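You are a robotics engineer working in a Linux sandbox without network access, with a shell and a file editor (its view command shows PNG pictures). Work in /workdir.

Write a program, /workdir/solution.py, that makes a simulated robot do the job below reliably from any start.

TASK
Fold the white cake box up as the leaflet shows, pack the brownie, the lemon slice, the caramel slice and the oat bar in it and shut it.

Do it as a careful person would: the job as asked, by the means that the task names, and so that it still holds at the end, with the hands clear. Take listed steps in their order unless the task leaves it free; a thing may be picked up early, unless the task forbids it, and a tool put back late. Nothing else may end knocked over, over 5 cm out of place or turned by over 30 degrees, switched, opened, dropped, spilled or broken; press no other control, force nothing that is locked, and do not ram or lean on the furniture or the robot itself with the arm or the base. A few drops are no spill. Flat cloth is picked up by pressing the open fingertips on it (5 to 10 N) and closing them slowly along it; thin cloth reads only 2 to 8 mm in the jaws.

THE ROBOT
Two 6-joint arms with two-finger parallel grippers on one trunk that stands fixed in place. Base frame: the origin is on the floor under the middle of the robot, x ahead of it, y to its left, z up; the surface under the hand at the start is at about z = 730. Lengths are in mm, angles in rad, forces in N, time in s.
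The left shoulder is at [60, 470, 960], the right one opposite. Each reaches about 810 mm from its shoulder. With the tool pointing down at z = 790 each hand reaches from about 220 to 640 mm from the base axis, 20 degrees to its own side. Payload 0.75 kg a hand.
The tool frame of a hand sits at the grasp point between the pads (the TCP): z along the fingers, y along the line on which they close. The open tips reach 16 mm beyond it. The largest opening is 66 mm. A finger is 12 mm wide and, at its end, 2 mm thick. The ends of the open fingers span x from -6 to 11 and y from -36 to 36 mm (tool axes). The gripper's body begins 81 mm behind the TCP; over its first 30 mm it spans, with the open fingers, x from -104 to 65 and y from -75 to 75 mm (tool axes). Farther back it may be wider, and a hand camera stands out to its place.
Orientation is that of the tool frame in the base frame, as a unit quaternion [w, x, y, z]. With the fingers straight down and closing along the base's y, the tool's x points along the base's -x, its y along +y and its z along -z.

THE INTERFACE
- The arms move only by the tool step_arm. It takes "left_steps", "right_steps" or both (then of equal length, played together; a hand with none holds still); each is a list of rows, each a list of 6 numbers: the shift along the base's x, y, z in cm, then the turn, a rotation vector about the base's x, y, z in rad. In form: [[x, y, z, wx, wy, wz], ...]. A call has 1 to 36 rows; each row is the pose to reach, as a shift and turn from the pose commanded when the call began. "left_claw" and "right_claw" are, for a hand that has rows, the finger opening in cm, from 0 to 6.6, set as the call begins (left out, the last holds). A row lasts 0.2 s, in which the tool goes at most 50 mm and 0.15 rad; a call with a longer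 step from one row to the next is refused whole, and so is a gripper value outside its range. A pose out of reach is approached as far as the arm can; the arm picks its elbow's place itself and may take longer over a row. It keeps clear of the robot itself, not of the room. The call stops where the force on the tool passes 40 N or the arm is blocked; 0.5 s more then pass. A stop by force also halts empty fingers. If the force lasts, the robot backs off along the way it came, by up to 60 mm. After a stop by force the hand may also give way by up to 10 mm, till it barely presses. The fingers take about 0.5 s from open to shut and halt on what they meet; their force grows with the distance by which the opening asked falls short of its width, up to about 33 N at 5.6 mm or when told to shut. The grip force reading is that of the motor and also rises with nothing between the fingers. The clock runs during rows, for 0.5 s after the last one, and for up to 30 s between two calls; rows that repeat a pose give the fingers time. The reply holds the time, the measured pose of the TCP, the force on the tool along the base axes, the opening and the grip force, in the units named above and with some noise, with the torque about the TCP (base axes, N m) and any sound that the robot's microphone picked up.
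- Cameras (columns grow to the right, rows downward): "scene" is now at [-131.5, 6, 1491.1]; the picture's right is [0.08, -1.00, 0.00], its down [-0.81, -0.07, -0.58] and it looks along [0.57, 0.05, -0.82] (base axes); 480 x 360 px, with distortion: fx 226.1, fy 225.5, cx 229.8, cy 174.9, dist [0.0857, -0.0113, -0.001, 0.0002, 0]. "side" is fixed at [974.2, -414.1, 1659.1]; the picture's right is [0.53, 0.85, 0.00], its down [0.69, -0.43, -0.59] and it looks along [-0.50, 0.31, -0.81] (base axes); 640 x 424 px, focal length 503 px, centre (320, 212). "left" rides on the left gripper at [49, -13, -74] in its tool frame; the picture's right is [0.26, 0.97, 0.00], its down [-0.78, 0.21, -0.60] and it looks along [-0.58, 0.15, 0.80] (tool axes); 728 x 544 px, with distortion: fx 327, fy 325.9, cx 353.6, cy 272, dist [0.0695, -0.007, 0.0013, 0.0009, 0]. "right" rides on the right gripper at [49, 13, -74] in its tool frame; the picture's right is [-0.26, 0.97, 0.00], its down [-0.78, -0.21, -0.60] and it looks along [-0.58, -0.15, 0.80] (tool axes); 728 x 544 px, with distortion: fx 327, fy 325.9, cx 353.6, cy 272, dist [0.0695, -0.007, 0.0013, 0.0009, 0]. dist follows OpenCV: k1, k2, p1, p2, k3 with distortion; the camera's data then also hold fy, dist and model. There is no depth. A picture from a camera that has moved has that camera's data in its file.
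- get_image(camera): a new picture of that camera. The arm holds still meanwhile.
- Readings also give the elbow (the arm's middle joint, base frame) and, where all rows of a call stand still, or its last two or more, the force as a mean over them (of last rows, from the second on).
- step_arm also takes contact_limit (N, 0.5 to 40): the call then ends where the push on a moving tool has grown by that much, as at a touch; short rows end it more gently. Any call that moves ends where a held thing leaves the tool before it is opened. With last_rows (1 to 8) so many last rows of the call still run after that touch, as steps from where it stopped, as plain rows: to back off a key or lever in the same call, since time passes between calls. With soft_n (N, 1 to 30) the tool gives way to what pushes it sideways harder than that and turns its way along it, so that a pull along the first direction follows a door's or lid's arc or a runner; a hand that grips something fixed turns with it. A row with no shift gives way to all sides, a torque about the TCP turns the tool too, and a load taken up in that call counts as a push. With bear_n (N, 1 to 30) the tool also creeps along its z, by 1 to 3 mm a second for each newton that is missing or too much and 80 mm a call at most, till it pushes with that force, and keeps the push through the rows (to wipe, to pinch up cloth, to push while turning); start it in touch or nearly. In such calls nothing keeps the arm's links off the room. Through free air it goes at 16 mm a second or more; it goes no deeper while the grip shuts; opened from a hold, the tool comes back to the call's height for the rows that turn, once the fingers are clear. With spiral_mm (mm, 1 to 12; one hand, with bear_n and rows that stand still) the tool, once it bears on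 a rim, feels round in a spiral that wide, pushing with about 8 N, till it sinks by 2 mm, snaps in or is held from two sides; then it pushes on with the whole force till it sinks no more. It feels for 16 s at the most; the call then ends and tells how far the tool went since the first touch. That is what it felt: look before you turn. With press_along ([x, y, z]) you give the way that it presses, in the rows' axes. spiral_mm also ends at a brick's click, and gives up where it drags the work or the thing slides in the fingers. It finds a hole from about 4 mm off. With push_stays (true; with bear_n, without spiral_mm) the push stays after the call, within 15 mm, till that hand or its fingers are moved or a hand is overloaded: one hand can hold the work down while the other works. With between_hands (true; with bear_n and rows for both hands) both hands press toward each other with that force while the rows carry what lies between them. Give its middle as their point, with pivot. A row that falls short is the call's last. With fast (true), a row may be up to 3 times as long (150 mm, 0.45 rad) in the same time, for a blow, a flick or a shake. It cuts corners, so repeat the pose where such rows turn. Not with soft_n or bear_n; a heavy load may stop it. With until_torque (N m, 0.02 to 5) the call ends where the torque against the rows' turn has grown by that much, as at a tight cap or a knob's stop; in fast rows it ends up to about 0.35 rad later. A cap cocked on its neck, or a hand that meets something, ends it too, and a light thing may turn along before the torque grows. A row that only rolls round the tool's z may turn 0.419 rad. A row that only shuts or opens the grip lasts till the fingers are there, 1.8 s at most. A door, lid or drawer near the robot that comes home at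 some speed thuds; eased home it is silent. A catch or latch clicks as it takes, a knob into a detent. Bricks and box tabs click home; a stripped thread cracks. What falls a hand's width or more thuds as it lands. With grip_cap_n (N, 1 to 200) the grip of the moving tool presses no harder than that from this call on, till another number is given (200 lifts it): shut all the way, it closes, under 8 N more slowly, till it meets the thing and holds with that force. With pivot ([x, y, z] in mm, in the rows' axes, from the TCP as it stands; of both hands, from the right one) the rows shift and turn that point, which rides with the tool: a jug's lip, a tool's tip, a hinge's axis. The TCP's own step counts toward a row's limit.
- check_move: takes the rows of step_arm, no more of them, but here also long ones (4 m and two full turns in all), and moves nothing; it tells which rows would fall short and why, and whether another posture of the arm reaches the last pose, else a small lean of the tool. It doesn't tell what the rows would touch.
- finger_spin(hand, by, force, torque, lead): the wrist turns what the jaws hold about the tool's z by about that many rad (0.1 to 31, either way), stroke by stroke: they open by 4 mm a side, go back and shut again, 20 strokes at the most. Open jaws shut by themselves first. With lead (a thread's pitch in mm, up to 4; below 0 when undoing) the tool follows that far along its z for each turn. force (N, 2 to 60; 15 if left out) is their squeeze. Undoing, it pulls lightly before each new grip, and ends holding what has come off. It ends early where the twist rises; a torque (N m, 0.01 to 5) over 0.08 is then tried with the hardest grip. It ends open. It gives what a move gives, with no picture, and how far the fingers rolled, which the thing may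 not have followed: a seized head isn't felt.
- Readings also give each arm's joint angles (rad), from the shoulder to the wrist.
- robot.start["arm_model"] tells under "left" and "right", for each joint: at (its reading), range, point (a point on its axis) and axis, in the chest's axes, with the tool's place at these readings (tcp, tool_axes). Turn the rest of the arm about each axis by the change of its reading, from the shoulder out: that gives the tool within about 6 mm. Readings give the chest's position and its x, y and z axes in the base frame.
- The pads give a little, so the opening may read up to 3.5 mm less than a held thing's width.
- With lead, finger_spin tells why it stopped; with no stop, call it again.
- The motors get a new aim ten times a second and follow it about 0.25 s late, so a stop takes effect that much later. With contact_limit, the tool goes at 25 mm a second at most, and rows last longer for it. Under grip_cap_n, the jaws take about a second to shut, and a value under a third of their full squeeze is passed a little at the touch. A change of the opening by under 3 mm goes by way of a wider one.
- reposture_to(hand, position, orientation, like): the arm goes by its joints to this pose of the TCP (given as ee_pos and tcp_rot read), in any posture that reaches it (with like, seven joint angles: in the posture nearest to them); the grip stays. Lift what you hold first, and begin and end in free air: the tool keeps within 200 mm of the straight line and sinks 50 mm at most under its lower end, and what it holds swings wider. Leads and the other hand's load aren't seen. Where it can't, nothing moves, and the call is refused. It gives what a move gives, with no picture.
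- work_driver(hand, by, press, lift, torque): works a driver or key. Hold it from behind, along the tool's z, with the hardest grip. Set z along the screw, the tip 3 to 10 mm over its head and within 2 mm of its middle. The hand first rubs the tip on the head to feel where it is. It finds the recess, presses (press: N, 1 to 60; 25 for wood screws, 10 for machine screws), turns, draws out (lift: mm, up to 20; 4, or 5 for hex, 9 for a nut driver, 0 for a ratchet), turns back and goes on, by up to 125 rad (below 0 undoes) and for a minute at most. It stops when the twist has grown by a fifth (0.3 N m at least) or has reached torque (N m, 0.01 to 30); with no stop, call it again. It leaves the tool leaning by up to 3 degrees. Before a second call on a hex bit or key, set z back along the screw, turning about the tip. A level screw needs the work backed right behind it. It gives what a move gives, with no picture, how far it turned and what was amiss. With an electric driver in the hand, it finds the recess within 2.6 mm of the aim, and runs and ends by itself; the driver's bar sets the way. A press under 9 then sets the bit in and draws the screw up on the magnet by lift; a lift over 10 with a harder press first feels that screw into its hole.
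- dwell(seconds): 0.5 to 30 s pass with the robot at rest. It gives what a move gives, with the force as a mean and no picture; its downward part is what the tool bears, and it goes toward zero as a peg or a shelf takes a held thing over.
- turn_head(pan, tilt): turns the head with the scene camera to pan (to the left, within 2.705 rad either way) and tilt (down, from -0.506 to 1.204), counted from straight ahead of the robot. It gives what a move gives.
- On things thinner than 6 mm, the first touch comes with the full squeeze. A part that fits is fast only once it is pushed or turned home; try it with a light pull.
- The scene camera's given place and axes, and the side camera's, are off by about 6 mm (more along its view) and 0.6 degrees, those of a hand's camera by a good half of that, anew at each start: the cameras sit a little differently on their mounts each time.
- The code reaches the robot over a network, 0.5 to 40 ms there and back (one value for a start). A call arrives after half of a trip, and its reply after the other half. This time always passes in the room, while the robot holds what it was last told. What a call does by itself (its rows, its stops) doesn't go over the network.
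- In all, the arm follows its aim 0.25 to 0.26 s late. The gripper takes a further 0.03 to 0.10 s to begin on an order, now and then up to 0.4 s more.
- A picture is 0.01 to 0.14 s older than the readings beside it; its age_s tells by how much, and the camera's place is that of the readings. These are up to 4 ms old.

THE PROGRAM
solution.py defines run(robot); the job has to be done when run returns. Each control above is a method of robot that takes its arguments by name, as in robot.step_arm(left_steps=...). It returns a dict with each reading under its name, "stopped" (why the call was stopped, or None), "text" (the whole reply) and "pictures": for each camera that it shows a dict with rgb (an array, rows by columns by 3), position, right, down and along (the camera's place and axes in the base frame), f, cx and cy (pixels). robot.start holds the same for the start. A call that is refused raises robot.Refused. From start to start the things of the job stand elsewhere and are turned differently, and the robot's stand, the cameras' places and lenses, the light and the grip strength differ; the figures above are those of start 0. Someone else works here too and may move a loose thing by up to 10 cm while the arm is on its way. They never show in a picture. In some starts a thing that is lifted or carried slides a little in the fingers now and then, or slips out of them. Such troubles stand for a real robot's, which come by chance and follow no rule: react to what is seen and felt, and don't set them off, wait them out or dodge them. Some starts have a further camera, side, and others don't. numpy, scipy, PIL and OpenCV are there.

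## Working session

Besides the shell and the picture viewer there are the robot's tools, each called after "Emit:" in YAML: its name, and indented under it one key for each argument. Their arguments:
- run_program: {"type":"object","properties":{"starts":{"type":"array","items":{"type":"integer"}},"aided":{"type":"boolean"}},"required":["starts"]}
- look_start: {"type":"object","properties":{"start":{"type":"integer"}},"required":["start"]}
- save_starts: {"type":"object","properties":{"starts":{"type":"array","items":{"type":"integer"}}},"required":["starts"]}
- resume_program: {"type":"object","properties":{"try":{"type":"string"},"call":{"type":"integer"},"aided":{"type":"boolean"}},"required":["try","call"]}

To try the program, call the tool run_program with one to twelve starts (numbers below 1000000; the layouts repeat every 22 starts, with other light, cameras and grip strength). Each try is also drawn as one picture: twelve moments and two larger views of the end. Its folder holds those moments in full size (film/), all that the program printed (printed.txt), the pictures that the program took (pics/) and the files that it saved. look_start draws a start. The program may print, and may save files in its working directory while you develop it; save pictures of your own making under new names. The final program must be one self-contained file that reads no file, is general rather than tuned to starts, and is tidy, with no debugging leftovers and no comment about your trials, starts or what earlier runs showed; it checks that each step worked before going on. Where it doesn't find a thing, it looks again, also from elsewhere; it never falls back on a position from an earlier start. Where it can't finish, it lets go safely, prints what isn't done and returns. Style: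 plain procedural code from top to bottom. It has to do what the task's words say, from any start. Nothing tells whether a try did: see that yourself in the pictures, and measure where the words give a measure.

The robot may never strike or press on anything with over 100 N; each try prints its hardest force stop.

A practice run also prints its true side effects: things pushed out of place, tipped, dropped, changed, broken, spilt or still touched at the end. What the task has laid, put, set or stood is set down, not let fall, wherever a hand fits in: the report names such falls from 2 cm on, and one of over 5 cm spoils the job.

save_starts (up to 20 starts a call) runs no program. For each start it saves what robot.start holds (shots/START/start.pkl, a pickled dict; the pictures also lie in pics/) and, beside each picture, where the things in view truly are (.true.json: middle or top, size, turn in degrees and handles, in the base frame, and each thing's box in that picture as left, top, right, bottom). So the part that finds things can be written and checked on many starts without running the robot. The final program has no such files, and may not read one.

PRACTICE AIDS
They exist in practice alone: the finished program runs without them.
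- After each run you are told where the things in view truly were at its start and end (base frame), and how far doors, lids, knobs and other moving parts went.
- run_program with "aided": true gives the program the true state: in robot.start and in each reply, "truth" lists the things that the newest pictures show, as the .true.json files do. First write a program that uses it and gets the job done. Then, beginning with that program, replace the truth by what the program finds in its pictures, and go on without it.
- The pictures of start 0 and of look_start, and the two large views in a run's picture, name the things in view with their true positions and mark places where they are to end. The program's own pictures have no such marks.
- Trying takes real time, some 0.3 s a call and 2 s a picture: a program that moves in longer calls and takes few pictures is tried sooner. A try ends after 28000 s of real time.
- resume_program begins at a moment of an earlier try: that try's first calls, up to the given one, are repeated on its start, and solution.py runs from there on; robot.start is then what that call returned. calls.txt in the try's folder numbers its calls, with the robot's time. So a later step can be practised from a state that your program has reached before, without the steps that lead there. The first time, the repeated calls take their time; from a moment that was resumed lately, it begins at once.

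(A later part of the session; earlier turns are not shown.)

View /workdir/pics/leaf0.png

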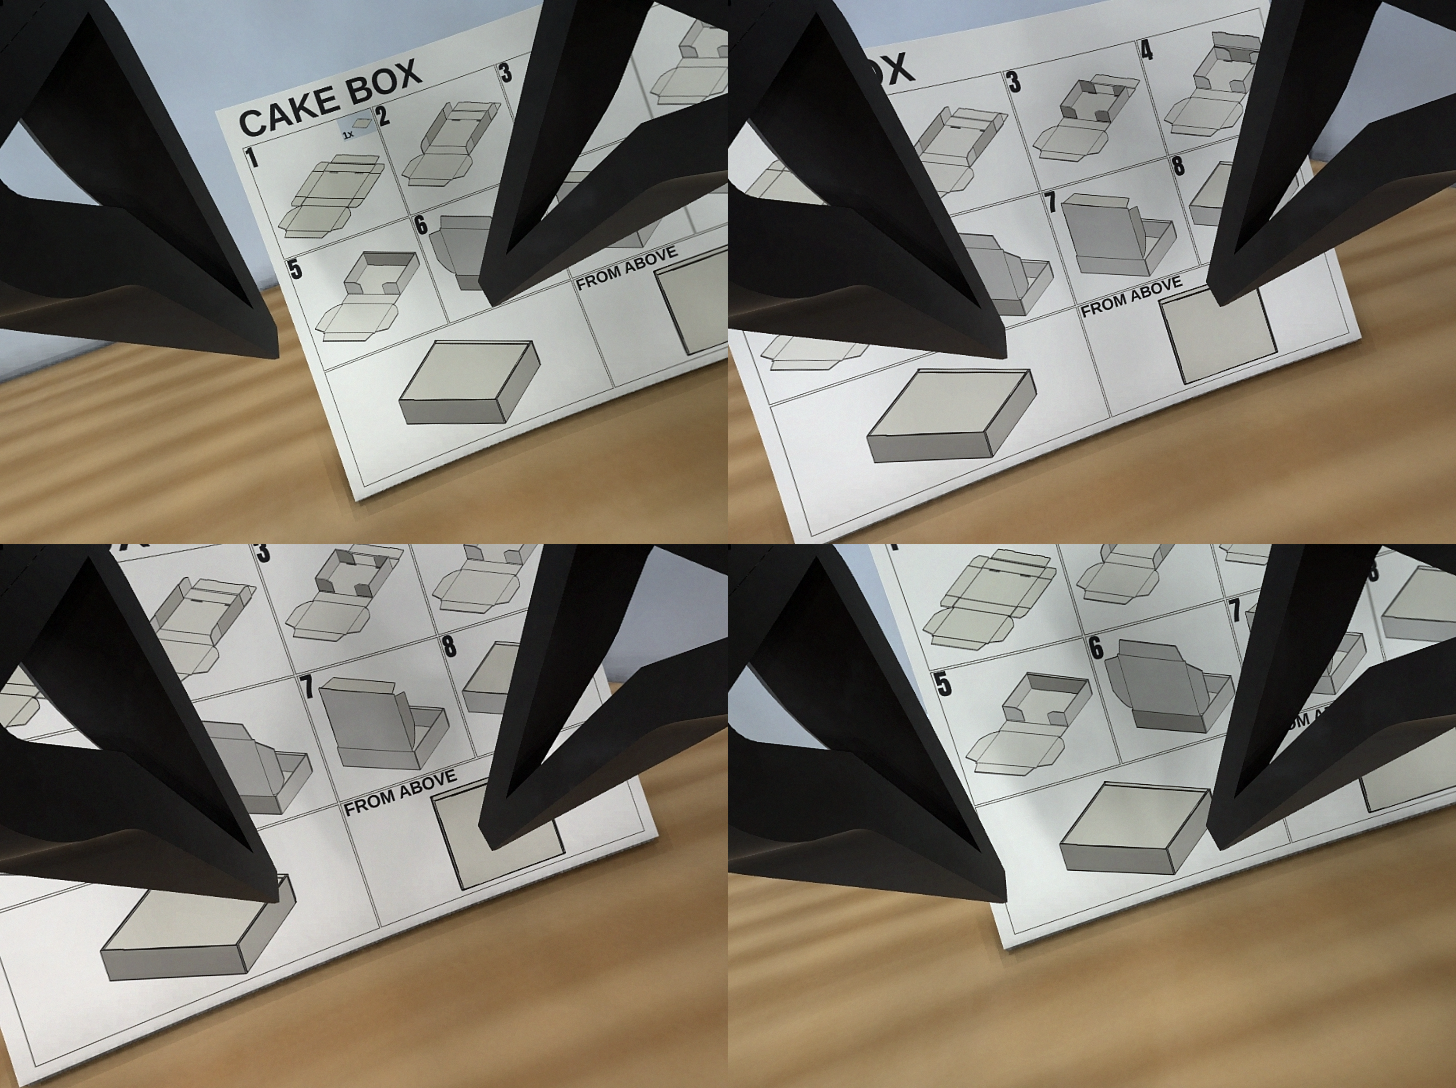

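View /workdir/pics/leaf1.png

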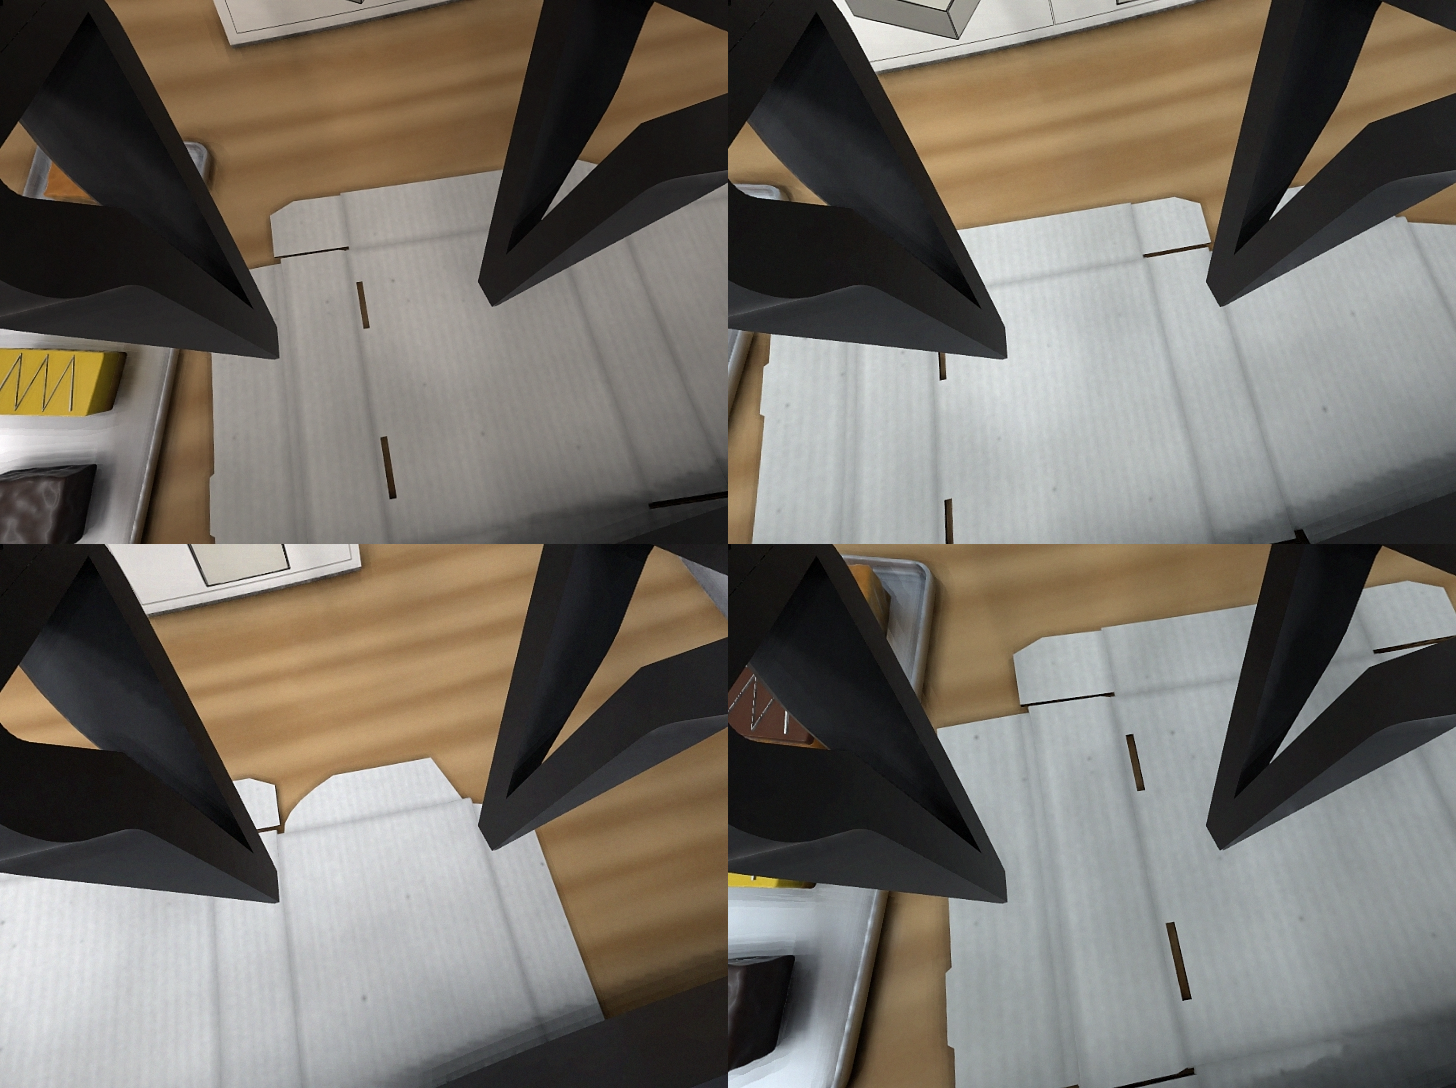

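View /workdir/pics/leaf2.png

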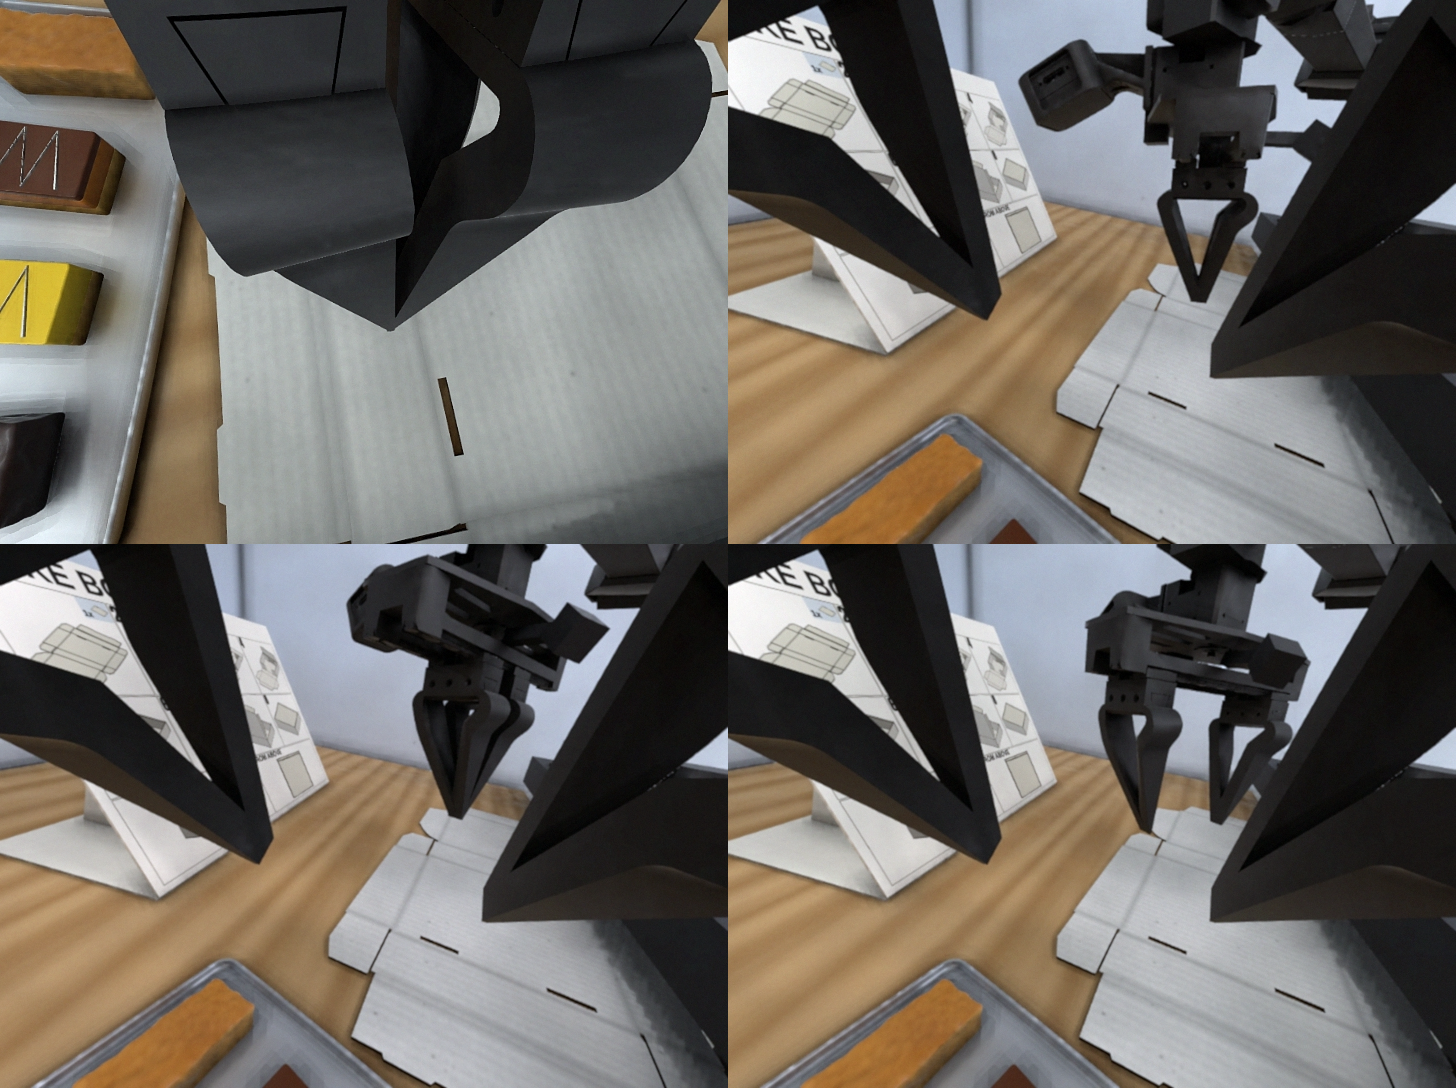

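```bash
cd /workdir && pip list 2>/dev/null; which gcc g++ cc; mkdir -p dev && cat > dev/u.py <<'EOF'
import numpy as np, json, cv2, glob, pickle
from PIL import Image, ImageOps
def load(f):
    c=json.load(open(f[:-4]+'.json')); c={k:(np.array(v) if isinstance(v,list) else v) for k,v in c.items()}
    c['rgb']=np.array(Image.open(f).convert('RGB')); return c
def proj(c,P):
    R=np.array([c['right'],c['down'],c['along']]); q=(np.asarray(P,float)-c['position'])@R.T
    x=q[...,0]/q[...,2]; y=q[...,1]/q[...,2]
    k1,k2,p1,p2,k3=c.get('dist',np.zeros(5)); r=x*x+y*y; g=1+k1*r+k2*r*r+k3*r**3
    return np.stack([c['f']*(x*g+2*p1*x*y+p2*(r+2*x*x))+c['cx'],c.get('fy',c['f'])*(y*g+p1*(r+2*y*y)+2*p2*x*y)+c['cy']],-1)
def sheet(files,out,cols=2,rot=True,scale=1):
    ims=[]
    for f in files:
        im=Image.open(f).convert('RGB') if isinstance(f,str) else Image.fromarray(f)
        a=np.array(im).astype(float); a=np.clip(a*235/np.percentile(a,99.5),0,255).astype(np.uint8)
        if rot and isinstance(f,str) and ('left' in f or 'right' in f): a=a[::-1,::-1]
        a=cv2.resize(a,(int(728*scale),int(544*scale)),interpolation=cv2.INTER_AREA if a.shape[1]>728*scale else cv2.INTER_CUBIC)
        if isinstance(f,str): cv2.putText(a,f.split('/')[-1][:-4],(4,16),0,.5,(255,255,0),1)
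        ims.append(a)
    while len(ims)%cols: ims.append(ims[0]*0)
    Image.fromarray(np.vstack([np.hstack(ims[i:i+cols]) for i in range(0,len(ims),cols)])).save(out)
EOF
cat > dev/geo.py <<'EOF'
from u import *
from collections import defaultdict
acc=defaultdict(list)
for i in range(22):
    T={}
    for f in glob.glob(f'shots/{i}/pics/*.true.json'):
        for t in json.load(open(f))['things']: T[t['name']]=t
    c=np.array(T['white cake box']['centre'][:2])
    pts=[np.array(T['white cake box '+n]['centre'][:2])-c for n in('front wall','wall top','inner wall') if 'white cake box '+n in T]+[c-np.array(T['white cake box '+n]['centre'][:2]) for n in('back wall','lid') if 'white cake box '+n in T]
    Y=np.sum(pts,0);Y/=np.linalg.norm(Y);X=np.array([Y[1],-Y[0]]);M=np.array([X,Y])
    for n,t in T.items():
        if 'pivot' in t:
            acc[n].append(np.r_[M@(np.array(t['centre'][:2])-c),M@(np.array(t['pivot'][:2])-c),M@(np.array(t.get('handles',[c])[0][:2])-c)])
for n,v in acc.items(): print(n,len(v),np.round(np.mean(v,0),1))
EOF
PYTHONPATH=dev python3 dev/geo.py
cat > dev/rect.py <<'EOF'
from u import *
def rect(c,o,a,z=733,s=2):
    X,Y=np.meshgrid(np.arange(170,-170,-1/s),np.arange(220,-370,-1/s),indexing='ij')
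    a=np.radians(a); P=np.stack([o[0]+np.cos(a)*X-np.sin(a)*Y,o[1]+np.sin(a)*X+np.cos(a)*Y,X*0+z],-1)
    uv=proj(c,P).astype(np.float32); return cv2.remap(c['rgb'],uv[...,0],uv[...,1],cv2.INTER_CUBIC)
a=rect(load('shots/4/pics/000_side.png'),(439,-146),11)
b=rect(load('shots/0/pics/000_side.png'),(459,-157),-24)
ImageOps.autocontrast(Image.fromarray(np.vstack([a,b]))).save('pics/r.png')
EOF
PYTHONPATH=dev python3 dev/rect.py
```

```text
which: no gcc in (/usr/local/sbin:/usr/local/bin:/usr/sbin:/usr/bin:/sbin:/bin)
which: no g++ in (/usr/local/sbin:/usr/local/bin:/usr/sbin:/usr/bin:/sbin:/bin)
which: no cc in (/usr/local/sbin:/usr/local/bin:/usr/sbin:/usr/bin:/sbin:/bin)
Traceback (most recent call last):
  File "/workdir/dev/geo.py", line 1, in <module>
    from u import *
  File "/workdir/dev/u.py", line 1, in <module>
    import numpy as np, json, cv2, glob, pickle
ModuleNotFoundError: No module named 'cv2'
Traceback (most recent call last):
  File "/workdir/dev/rect.py", line 1, in <module>
    from u import *
  File "/workdir/dev/u.py", line 1, in <module>
    import numpy as np, json, cv2, glob, pickle
ModuleNotFoundError: No module named 'cv2'
```

View /workdir/pics/r.png

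```text
The path /workdir/pics/r.png does not exist. Please provide a valid path.
```

```bash
cd /workdir && python3 -c "import cv2;print(cv2.__version__)" && python3 dev/geo.py && python3 dev/rect.py
```

```text
4.12.0
white cake box right side 19 [-127.2    0.2 -101.5    0.2    0.     0. ]
white cake box right front ear 20 [-127.   112.6 -127.7   83.4 -122.8  135.3]
white cake box right back ear 16 [-127.3 -111.5 -127.9  -83.1 -123.  -133.5]
white cake box front wall 22 [-0.000e+00  1.123e+02 -1.000e-01  8.670e+01  0.000e+00  0.000e+00]
white cake box wall top 21 [0.000e+00 1.413e+02 1.000e-01 1.378e+02 0.000e+00 0.000e+00]
white cake box inner wall 18 [-1.000e-01  1.697e+02 -1.000e-01  1.445e+02 -1.000e-01  1.867e+02]
white cake box back wall 16 [  -0.  -112.2   -0.3  -86.5    0.     0. ]
white cake box right lid wing 4 [-117.1 -222.5  -97.1 -219.5 -132.3 -234.4]
white cake box left side 14 [ 1.271e+02 -0.000e+00  1.016e+02 -1.000e-01  0.000e+00  0.000e+00]
white cake box lid 3 [  -0.3 -219.1   -0.  -137.5    0.     0. ]
white cake box left front ear 12 [127.  112.6 127.8  83.2 116.8 135.2]
white cake box left back ear 3 [ 127.2 -111.4  127.7  -83.2  116.8 -133.6]
```

View /workdir/pics/r.png

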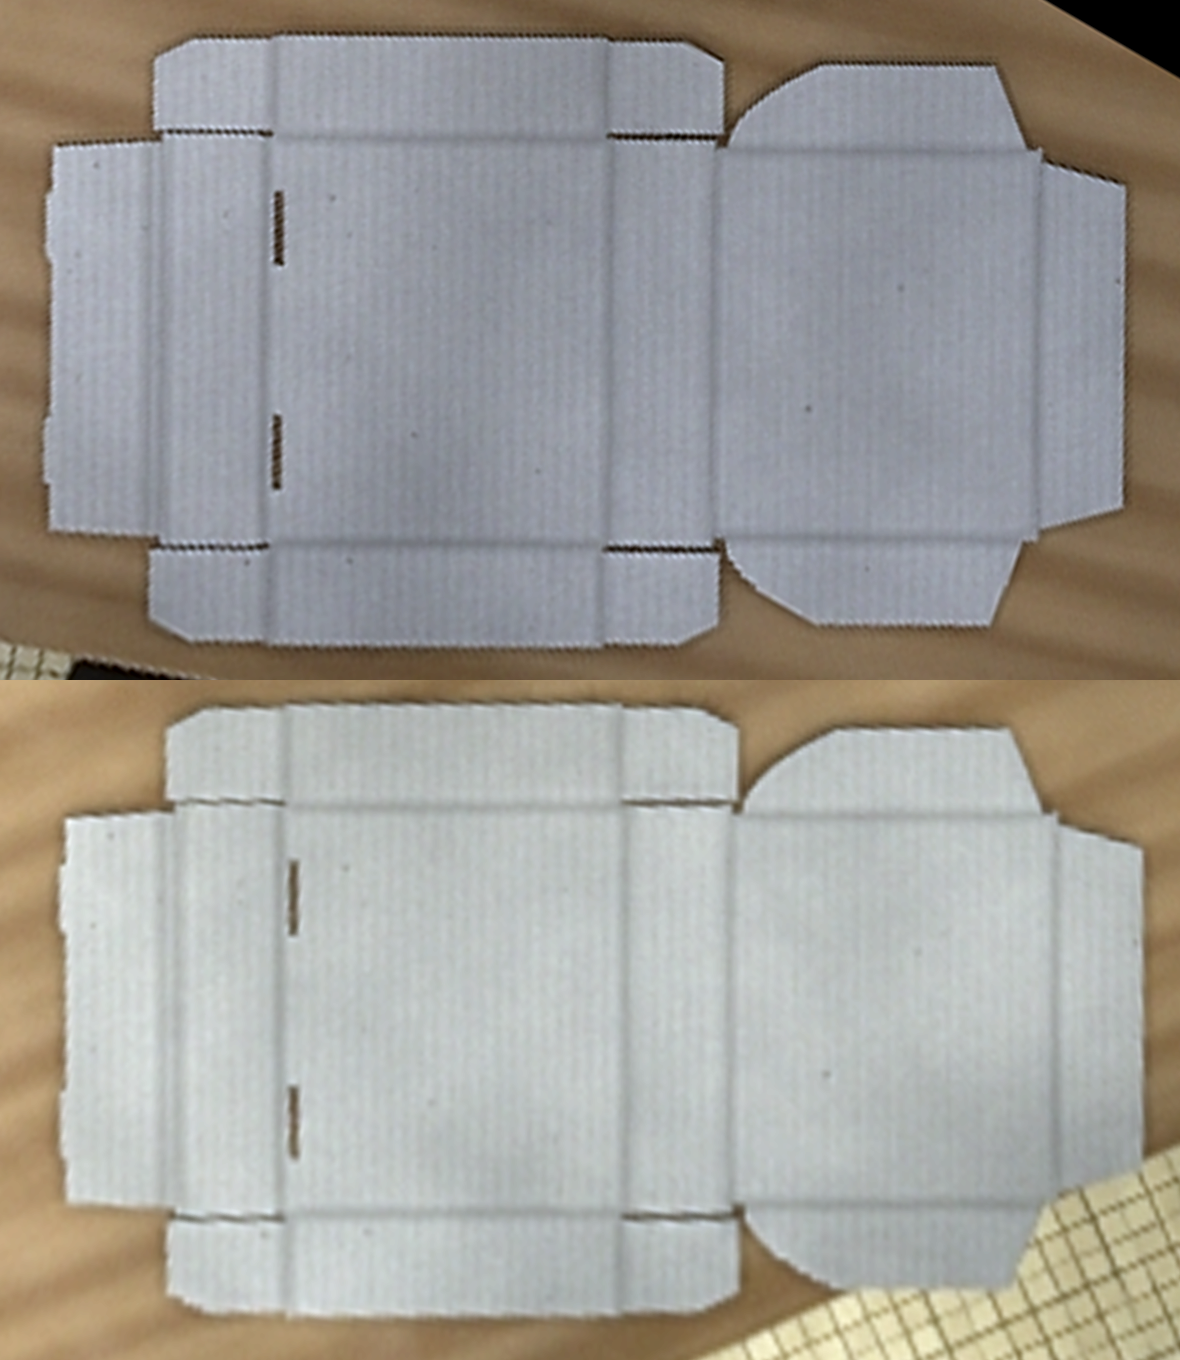

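```bash
cd /workdir && cat > dev/kin.py <<'EOF'
import numpy as np, pickle
from scipy.spatial.transform import Rotation as Rot
HANDS=('left','right')
SIDE={'left':1.,'right':-1.}
def quat(q): return Rot.from_quat([q[1],q[2],q[3],q[0]]).as_matrix()
def rv(w): return Rot.from_rotvec(w).as_matrix()
def logr(R): return Rot.from_matrix(R).as_rotvec()
def rx(a): c,s=np.cos(a),np.sin(a); return np.array([[1,0,0],[0,c,-s],[0,s,c]])
def ry(a): c,s=np.cos(a),np.sin(a); return np.array([[c,0,s],[0,1,0],[-s,0,c]])
def rz(a): c,s=np.cos(a),np.sin(a); return np.array([[c,-s,0],[s,c,0],[0,0,1]])
D=np.pi/180
DOWN=np.diag([-1.,1,-1])
UP=np.array([59.55,0,300.]);LU=np.linalg.norm(UP);AU=np.arctan2(59.55,300)
def fk(h,q):
    p=np.array([60,470*SIDE[h],960.]); R=rz(q[0])@ry(q[1]); p=p+R@UP; R=R@ry(q[2]); p=p+R[:,2]*300
    R=R@rz(q[3])@ry(q[4])@rz(q[5]); return p+R[:,2]*200,R
def ik(h,p,R):
    w=p-R[:,2]*200-[60,470*SIDE[h],960.]; q0=np.arctan2(w[1],w[0]); d=np.linalg.norm(w)
    c=(d*d-LU*LU-9e4)/(600*LU); e=np.arccos(np.clip(c,-1,1))
    q1=np.arctan2(np.hypot(w[0],w[1]),w[2])-np.arctan2(300*np.sin(e),LU+300*np.cos(e))-AU; q2=e+AU
    M=(rz(q0)@ry(q1+q2)).T@R
    return np.array([q0,q1,q2,np.arctan2(M[1,2],M[0,2]),np.arccos(np.clip(M[2,2],-1,1)),np.arctan2(M[2,1],-M[2,0])]),d
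def joints(h,r):
    a=np.array(r[h+'_joint angles'])[[0,1,3,4,5,6]]; s=-SIDE[h]; return a*[s,1,1,s,1,s]
EOF
cat > dev/e1.py <<'EOF'
def run(robot):
    s=robot.start
    cmd={h:[np.array(s[h+'_ee_pos'],float),quat(s[h+'_tcp_rot'])] for h in HANDS}
    log=[]
    box=[t for t in s['truth'] if t['name']=='white cake box'][0]; c=np.array(box['centre'])
    def go(h,p,R,hold=4,**k):
        p=np.array(p,float); d=p-cmd[h][0]; w=logr(R@cmd[h][1].T)
        n=int(max(np.linalg.norm(d)/30,np.linalg.norm(w)/0.12))+1
        rows=[list(d/10*(i+1)/n)+list(w*(i+1)/n) for i in range(n)]
        t=robot.check_move(**{h+'_steps':rows})['text']
        if 'every row' not in t: print(t); return None
        r=robot.step_arm(**{h+'_steps':rows+rows[-1:]*hold},**k)
        cmd[h]=[p,R]
        print(h,'err',np.round(np.array(r[h+'_ee_pos'])-p,1),np.round(logr(quat(r[h+'_tcp_rot'])@R.T)/D,1),r[h+'_wrist_force'],r['stopped'])
        return r
    rng=np.random.default_rng(0)
    go('left',[300,400,1000],DOWN)
    for h in ('right','left'):
        n=0
        while n<20:
            tgt=c+[rng.uniform(-60,60),rng.uniform(-150,100) if h=='right' else rng.uniform(0,120),0]
            S=np.array([60,470*SIDE[h]]); az=np.arctan2(*(tgt[:2]-S)[::-1])+rng.uniform(-1,1)
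            R=rz(az)@ry(-rng.uniform(0,55)*D)@rz(rng.uniform(-1.6,1.6))@DOWN
            a=R@[-.58,0,.8]
            if a[2]>-.5: continue
            p=tgt-a*rng.uniform(170,300)-R@[49,0,-74]
            if p[2]<790 or ik(h,p,R)[1]>595 or (p-R[:,2]*100)[0]<290: continue
            r=go(h,p,R)
            if r is None: continue
            im=robot.get_image(camera=h)['pictures'][h]; n+=1
            log.append((h,p,R,{k:v for k,v in r.items() if k!='pictures'},im))
        go(h,[350,400*SIDE[h],1000],DOWN)
    pickle.dump(log,open('cal.pkl','wb'))
EOF
cat dev/kin.py dev/e1.py > solution.py; python3 -c "
import sys;sys.path.insert(0,'dev')
from kin import *
for i in range(3):
  s=pickle.load(open(f'shots/{i}/start.pkl','rb'))
  for h in HANDS:
    a=np.array(s['arm_model'][h]['at'])[[0,1,3,4,5,6]];k=-SIDE[h];a=a*[k,1,1,k,1,k]
    p,R=fk(h,a);print(p-s[h+'_ee_pos'],logr(R@quat(s[h+'_tcp_rot']).T)/D,np.round(ik(h,p,R)[0]-a,4))
"
```

```text
[ 0.00179377 -0.14748122 -0.23340191] [-0.0427138   0.05231704  0.00927051] [-0. -0.  0. -0.  0. -0.]
[-0.03734842 -0.02494771 -0.0596926 ] [-0.02337744  0.07392864 -0.00614823] [ 0.  0.  0.  0.  0. -0.]
[-0.15241514  0.03120608 -0.47377357] [ 0.08409519  0.07506994 -0.00745635] [-0.  0.  0.  0. -0. -0.]
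[-0.06085432 -0.01009521 -0.12677966] [0.02448146 0.04500006 0.0902814 ] [ 0. -0.  0.  0. -0.  0.]
[ 0.04034685  0.02771408 -0.27980422] [ 0.02012508 -0.00479544 -0.01425779] [ 0. -0.  0. -0.  0.  0.]
[-0.05561433  0.01200687 -0.2183267 ] [0.02970949 0.02652437 0.00368043] [ 0. -0.  0.  0. -0. -0.]
```

Emit:
run_program:
  starts: [11,13]
  aided: true

```text
start 11: the program ran to its end; ended at 143 s after 128 calls; force stops 0; side effects: none; picture: runs/005_start11/film.png
truly, at the start (base frame, mm): white cake box middle [416.0, 4.0, 731.0], turned 170.0 degrees; brownie middle [530.0, 255.0, 746.0], turned 85.0 degrees; white cake box inside top [415.0, 2.0, 733.0], turned 170.0 degrees; lemon slice middle [457.0, 259.0, 744.0], turned 80.0 degrees; caramel slice middle [386.0, 267.0, 745.0], turned 78.0 degrees; oat bar middle [316.0, 285.0, 745.0], turned 84.0 degrees; white cake box right side middle [291.0, 27.0, 731.0], turned to 0.0 degrees (shut 90.0, open 0.0); white cake box back wall middle [396.0, -107.0, 731.0], turned to -0.0 degrees (shut 90.0, open 0.0); white cake box right back ear middle [271.0, -83.0, 731.0], turned to 0.0 degrees (shut 90.0, open 0.0); chimney biscuit middle [468.0, 428.0, 766.0], turned -90.0 degrees; white cake box front wall middle [436.0, 114.0, 731.0], turned to -0.0 degrees (shut 90.0, open 0.0); white cake box right front ear middle [311.0, 137.0, 732.0], turned to 0.0 degrees (shut 90.0, open 0.0); white cake box lid middle [377.0, -212.0, 731.0], turned to 0.0 degrees (shut 90.0, open 0.0); white cake box right lid wing middle [261.0, -194.0, 731.0], turned to 0.0 degrees (shut 90.0, open 0.0); small steel tray middle [422.0, 267.0, 735.0], turned 82.0 degrees; white cake box left side middle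 [541.0, -19.0, 731.0], turned to -0.0 degrees (shut 90.0, open 0.0)
truly, at the end (base frame, mm): white cake box middle [416.0, 4.0, 731.0], turned 170.0 degrees; brownie middle [530.0, 255.0, 746.0], turned 85.0 degrees; white cake box inside top [415.0, 2.0, 733.0], turned 170.0 degrees; lemon slice middle [457.0, 259.0, 744.0], turned 80.0 degrees; caramel slice middle [386.0, 267.0, 745.0], turned 78.0 degrees; oat bar middle [316.0, 285.0, 745.0], turned 84.0 degrees; chimney biscuit middle [468.0, 428.0, 766.0], turned -90.0 degrees; forked tree biscuit middle [516.0, 428.0, 776.0], turned -90.0 degrees; fence biscuit middle [468.0, 513.0, 760.0], turned -90.0 degrees; white cake box lid flap middle [358.0, -313.0, 731.0], turned to 0.0 degrees (shut 90.0, open 0.0); snowman biscuit middle [516.0, 513.0, 775.0], turned -90.0 degrees; small steel tray middle [422.0, 267.0, 735.0], turned 82.0 degrees; forked tree biscuit middle [564.0, 428.0, 776.0], turned -90.0 degrees; pointed tree biscuit middle [564.0, 513.0, 781.0], turned -90.0 degrees; fence biscuit middle [468.0, 598.0, 760.0], turned -90.0 degrees; white cake box lid middle [377.0, -212.0, 731.0], turned to 0.0 degrees (shut 90.0, open 0.0)
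truly, parts that move: white cake box right side turns from 90 (shut) to 0 (open) degrees: 0 at the start, 0 to 0 on the way, 0 at the end; white cake box back wall turns from 90 (shut) to 0 (open) degrees: -0 at the start, -0 to -0 on the way, -0 at the end; white cake box right back ear turns from 90 (shut) to 0 (open) degrees: 0 at the start, 0 to 0 on the way, 0 at the end; white cake box front wall turns from 90 (shut) to 0 (open) degrees: -0 at the start, -0 to -0 on the way, -0 at the end; white cake box right front ear turns from 90 (shut) to 0 (open) degrees: 0 at the start, 0 to 0 on the way, 0 at the end; white cake box lid turns from 90 (shut) to 0 (open) degrees: 0 at the start, 0 to 0 on the way, 0 at the end; white cake box right lid wing turns from 90 (shut) to 0 (open) degrees: 0 at the start, 0 to 0 on the way, 0 at the end; white cake box left side turns from 90 (shut) to 0 (open) degrees: -0 at the start, -0 to -0 on the way, -0 at the end
 0.4] [-0.6, 0.7, -3.8] None
right err [-3.9 -5.5  3.6] [-0.7  2.5  0.9] [-4.4, -4.3, 2.5] None
right err [-5.3 -1.3  2.2] [-1.   2.6  0.5] [-7.8, -7.2, 0.1] None
right err [ 0.5 -2.1  2.8] [-0.   0.  -0.3] [5.3, 3.3, -4.2] None
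right err [-4.7  1.6  6.5] [-0.2  2.8  0.1] [-2.8, -2.5, 1.7] None
right err [ 0.3 -2.   8.4] [ 0.8  0.5 -0.4] [0.2, -0.6, 2.3] None
right err [-6.  -0.5  5. ] [0.3 2.  0. ] [-5.4, -5.0, 1.5] None
right err [-2.1  0.9  1. ] [0.5 1.6 0.8] [4.7, 4.3, -2.4] None
right err [-0.4 -3.8  2.3] [-1.6  2.5 -0.7] [-7.5, -8.1, 0.8] None
right err [-1.4  1.1  5.2] [0.5 1.6 0.4] [4.9, 4.5, -1.5] None
right err [-4.5  0.1  2.8] [-1.   2.8 -0.2] [-9.1, -6.8, 0.6] None
right err [-0.4 -4.1 -2. ] [0.1 2.1 0.4] [7.1, 3.1, -3.2] None
right err [-2.9  0.6 -1.7] [-0.1  3.  -0.6] [2.4, 2.8, -2.9] None
right err [-0.5 -5.2  1.9] [-1.4  2.7 -0. ] [-8.8, -8.6, 1.0] None
right err [0.7 2.3 5.4] [1.1 0.5 0.5] [4.2, 1.1, -0.6] None
left err [-0.5  5.6 -3.4] [0.8 0.  0.3] [-5.9, 7.3, 0.6] None
left err [ 1.3  3.9 -7.6] [ 1.3 -0.1  0.3] [3.6, -4.4, -3.8] None
left err [ 0.5  5.4 -3.4] [0.7 0.  0.7] [-4.8, 8.8, -0.8] None
left err [-1.4  0.8 -1.1] [-0.3  1.1 -0.1] [-1.2, 0.4, 0.7] None
left err [ -4.1   0.3 -13. ] [ 0.6  3.  -0.4] [4.3, -3.3, -2.8] None
left err [-1.9 -0.  -9.8] [ 0.1  2.3 -0.7] [6.8, -2.3, -3.0] None
left err [ 1.2  2.9 -6.4] [ 0.   1.2 -0.1] [4.7, -2.9, -3.7] None
left err [-1.4  0.1 -5.8] [ 0.1  0.9 -0.2] [4.6, -4.6, -3.6] None
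left err [-1.8  4.9 -4.4] [0.6 2.3 0.3] [-6.6, 5.5, 0.2] None
left err [ -4.2   0.7 -10.1] [ 0.2  1.7 -0.5] [6.1, -5.4, -2.5] None
left err [-2.1  0.9 -4.9] [ 0.3  1.6 -0.9] [3.7, -4.1, -3.9] None
left hand would fall short: row 1, 2, 3, 4 (row 1: the arm can't take that pose from this posture; short by 16.0 mm and 0.087 rad; another posture of the arm reaches the last pose)
left err [ 0.3  7.1 -5.6] [ 1.9 -0.1  0.1] [-3.8, 10.2, 1.7] None
left err [ -2.3  -0.2 -10.5] [ 0.2  1.8 -0.2] [3.6, -5.0, -2.4] None
left err [-2.2 -1.2 -5.1] [ 0.3  1.4 -1. ] [4.1, -4.9, -2.4] None
left err [-4.1  4.2 -4.5] [ 0.6  2.1 -0.3] [-6.2, 5.0, 1.0] None
left err [ -4.6   3.7 -10.7] [ 0.7  2.3 -0.5] [3.2, -1.4, -3.5] None
left err [-4.8  2.1 -4.1] [0.6 2.  0. ] [-8.9, 4.0, 0.9] None
left err [-2.   3.7 -9.6] [0.1 1.6 0.1] [5.0, -3.9, -3.2] None
left err [-6.1  1.4 -4.5] [ 0.2  2.  -0.3] [-6.4, 3.4, 2.1] None
left err [-0.3  4.3 -6.5] [ 0.2  1.  -0.5] [4.9, -5.9, -4.0] None
left err [-2.1 -1.7 -5.8] [ 0.2  1.1 -0.2] [-0.1, 1.1, -3.6] None

start 13: the program ran to its end; ended at 143 s after 128 calls; force stops 0; side effects: none; picture: runs/005_start13/film.png
truly, at the start (base frame, mm): white cake box middle [426.0, -54.0, 731.0], turned -171.0 degrees; brownie middle [276.0, 260.0, 746.0], turned -93.0 degrees; white cake box inside top [426.0, -56.0, 733.0], turned -171.0 degrees; lemon slice middle [348.0, 259.0, 744.0], turned -98.0 degrees; caramel slice middle [420.0, 253.0, 745.0], turned -100.0 degrees; oat bar middle [491.0, 239.0, 745.0], turned -94.0 degrees; chimney biscuit middle [468.0, 478.0, 766.0], turned -90.0 degrees; white cake box right front ear middle [282.0, 36.0, 731.0], turned to -0.0 degrees (shut 90.0, open 0.0); white cake box right side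 middle [300.0, -75.0, 731.0], turned to 0.0 degrees (shut 90.0, open 0.0); forked tree biscuit middle [516.0, 478.0, 776.0], turned -90.0 degrees; forked tree biscuit middle [564.0, 478.0, 776.0], turned -90.0 degrees; white cake box front wall middle [407.0, 57.0, 731.0], turned to -0.0 degrees (shut 90.0, open 0.0); white cake box wall top middle [402.0, 85.0, 731.0], turned to -0.0 degrees (shut 90.0, open 0.0); snowman biscuit middle [516.0, 563.0, 775.0], turned -90.0 degrees; white cake box right back ear middle [319.0, -185.0, 731.0], turned to 0.0 degrees (shut 90.0, open 0.0); fence biscuit middle [468.0, 563.0, 760.0], turned -90.0 degrees
truly, at the end (base frame, mm): white cake box middle [426.0, -54.0, 731.0], turned -171.0 degrees; brownie middle [276.0, 260.0, 746.0], turned -93.0 degrees; white cake box inside top [426.0, -56.0, 733.0], turned -171.0 degrees; lemon slice middle [348.0, 259.0, 744.0], turned -98.0 degrees; caramel slice middle [420.0, 253.0, 745.0], turned -100.0 degrees; oat bar middle [491.0, 239.0, 745.0], turned -94.0 degrees; chimney biscuit middle [468.0, 478.0, 766.0], turned -90.0 degrees; forked tree biscuit middle [516.0, 478.0, 776.0], turned -90.0 degrees; white cake box right lid wing middle [347.0, -293.0, 731.0], turned to 0.0 degrees (shut 90.0, open 0.0); white cake box lid flap middle [479.0, -371.0, 731.0], turned to 0.0 degrees (shut 90.0, open 0.0); small steel tray middle [383.0, 252.0, 735.0], turned -96.0 degrees; fence biscuit middle [468.0, 563.0, 760.0], turned -90.0 degrees; forked tree biscuit middle [564.0, 478.0, 776.0], turned -90.0 degrees; white cake box lid middle [462.0, -270.0, 731.0], turned to 0.0 degrees (shut 90.0, open 0.0); snowman biscuit middle [516.0, 563.0, 775.0], turned -90.0 degrees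; white cake box right back ear middle [319.0, -185.0, 731.0], turned to 0.0 degrees (shut 90.0, open 0.0)
truly, parts that move: white cake box right front ear turns from 90 (shut) to 0 (open) degrees: -0 at the start, -0 to -0 on the way, -0 at the end; white cake box right side turns from 90 (shut) to 0 (open) degrees: 0 at the start, 0 to 0 on the way, 0 at the end; white cake box front wall turns from 90 (shut) to 0 (open) degrees: -0 at the start, -0 to -0 on the way, -0 at the end; white cake box wall top turns from 90 (shut) to 0 (open) degrees: -0 at the start, -0 to -0 on the way, -0 at the end; white cake box right back ear turns from 90 (shut) to 0 (open) degrees: 0 at the start, 0 to 0 on the way, 0 at the end; white cake box inner wall turns from 90 (shut) to 0 (open) degrees: -0 at the start, -0 to -0 on the way, -0 at the end; white cake box right lid wing turns from 90 (shut) to 0 (open) degrees: 0 at the start, 0 to 0 on the way, 0 at the end; white cake box back wall turns from 90 (shut) to 0 (open) degrees: -0 at the start, -0 to -0 on the way, -0 at the end
-1.4, 0.2, -2.2] None
right err [-3.6 -4.5  2.4] [-0.8  2.4  0.9] [-4.0, -4.7, 2.5] None
right err [-6.7 -1.5  1.1] [-0.7  2.4  0.6] [-7.1, -5.2, 1.0] None
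right err [-1.5 -1.9  3.8] [ 0.5 -0.  -0.5] [4.9, 4.0, -1.6] None
right err [-5.9  0.1  6.2] [-0.1  2.6  0.3] [-3.1, -1.3, 1.2] None
right err [ 0.9 -1.4  8.6] [1.1 0.1 0.5] [0.7, 0.3, 1.7] None
right err [-5.1 -1.4  3.5] [ 0.2  2.3 -0.3] [-5.4, -3.9, -0.9] None
right err [-4.7 -0.2  2.5] [0.6 1.5 0.8] [5.7, 3.9, -1.2] None
right err [-2.7 -4.3  2.4] [-1.6  2.5 -0.5] [-7.3, -5.8, -0.2] None
right err [-1.8  0.4  4.9] [0.7 1.6 0.6] [5.2, 3.5, -1.6] None
right err [-5.2 -0.7  1.4] [-0.8  2.6 -0.2] [-8.8, -4.1, -0.7] None
right err [-1.7 -2.9 -1. ] [0.3 2.1 0.4] [6.0, 2.5, -2.2] None
right err [-6.5  0.8 -1.4] [ 0.1  3.1 -0.2] [-0.1, 1.1, -3.3] None
right err [-3.9 -5.5  0.5] [-1.3  2.4  0.2] [-7.3, -5.6, 0.5] None
right err [0.8 3.7 4.7] [1.1 0.2 0.5] [5.4, 2.2, 0.2] None
left err [-2.2  4.3 -2.7] [ 0.9 -0.3 -0.4] [-6.3, 9.3, 0.1] None
left err [ 0.7  5.5 -9.6] [ 1.7 -0.3  0.4] [3.8, -5.2, -3.9] None
left err [ 2.5  6.2 -4.2] [ 0.8 -0.2  0.6] [-6.1, 10.8, 0.1] None
left err [-0.4  0.9  0.9] [-0.4  0.4  0.2] [-0.2, -0.2, 2.7] None
left err [ -5.4   1.6 -13.7] [ 0.5  2.9 -0.4] [5.3, -4.8, -3.2] None
left err [-3.5  2.1 -9.9] [ 0.2  2.5 -0.6] [8.4, -3.8, -3.6] None
left err [-1.4  6.1  0.3] [ 0.7 -0.6 -0.4] [-1.9, 5.4, 1.7] None
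left err [-3.4  6.  -9. ] [0.8 0.8 0. ] [-1.8, 0.3, -3.7] None
left err [-1.5  1.9  1.3] [-0.4  0.5 -0.1] [0.0, -0.9, 2.1] None
left err [-3.4  3.4 -7.8] [ 0.2  0.9 -0.2] [4.7, -5.0, -4.3] None
left err [-1.9  5.6 -5.1] [0.6 2.3 0.4] [-5.1, 6.3, 0.7] None
left err [ -4.9   2.4 -11.5] [ 0.4  1.4 -1. ] [7.0, -8.0, -3.5] None
left err [-1.5  4.4 -5.7] [ 0.4  1.8 -0.5] [2.6, -3.2, -4.2] None
left hand would fall short: row 1 (row 1: the arm can't take that pose from this posture; short by 15.0 mm and 0.087 rad; another posture of the arm reaches the last pose)
left err [ 0.3  6.9 -5.3] [ 2.2 -0.2  0.2] [-5.3, 12.4, 1.3] None
left err [ -3.2   1.5 -12.1] [ 0.4  1.7 -0. ] [6.1, -7.0, -2.2] None
left err [-1.5  1.3 -5.6] [ 0.3  1.4 -0.7] [4.4, -5.4, -2.9] None
left err [-2.9  7.  -3.1] [ 0.7  2.  -0.2] [-6.3, 5.7, 1.9] None
left err [ -6.2   4.9 -15.2] [ 1.   2.2 -0.8] [0.2, 0.4, -3.8] None
left err [-4.2  2.  -3.5] [ 0.8  2.4 -0.1] [-11.0, 5.9, -0.4] None
left err [ -1.1   5.5 -11.2] [ 0.3  1.5 -0.3] [7.4, -5.1, -4.2] None
left err [-1.6  0.6 -3.9] [ 0.1  0.6 -0.6] [-0.9, -0.2, -3.6] None
```

```bash
cd /workdir; ls runs/005_start11; python3 -c "
import sys;sys.path.insert(0,'dev')
from u import *
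f=sorted(glob.glob('runs/005_start11/pics/*.png'))[4:]
sheet(f[0:40:4]+f[1:3],'pics/a.png',4,scale=.55)"
```

```text
cal.pkl
calls.txt
film
film.png
pics
printed.txt
solution.py
```

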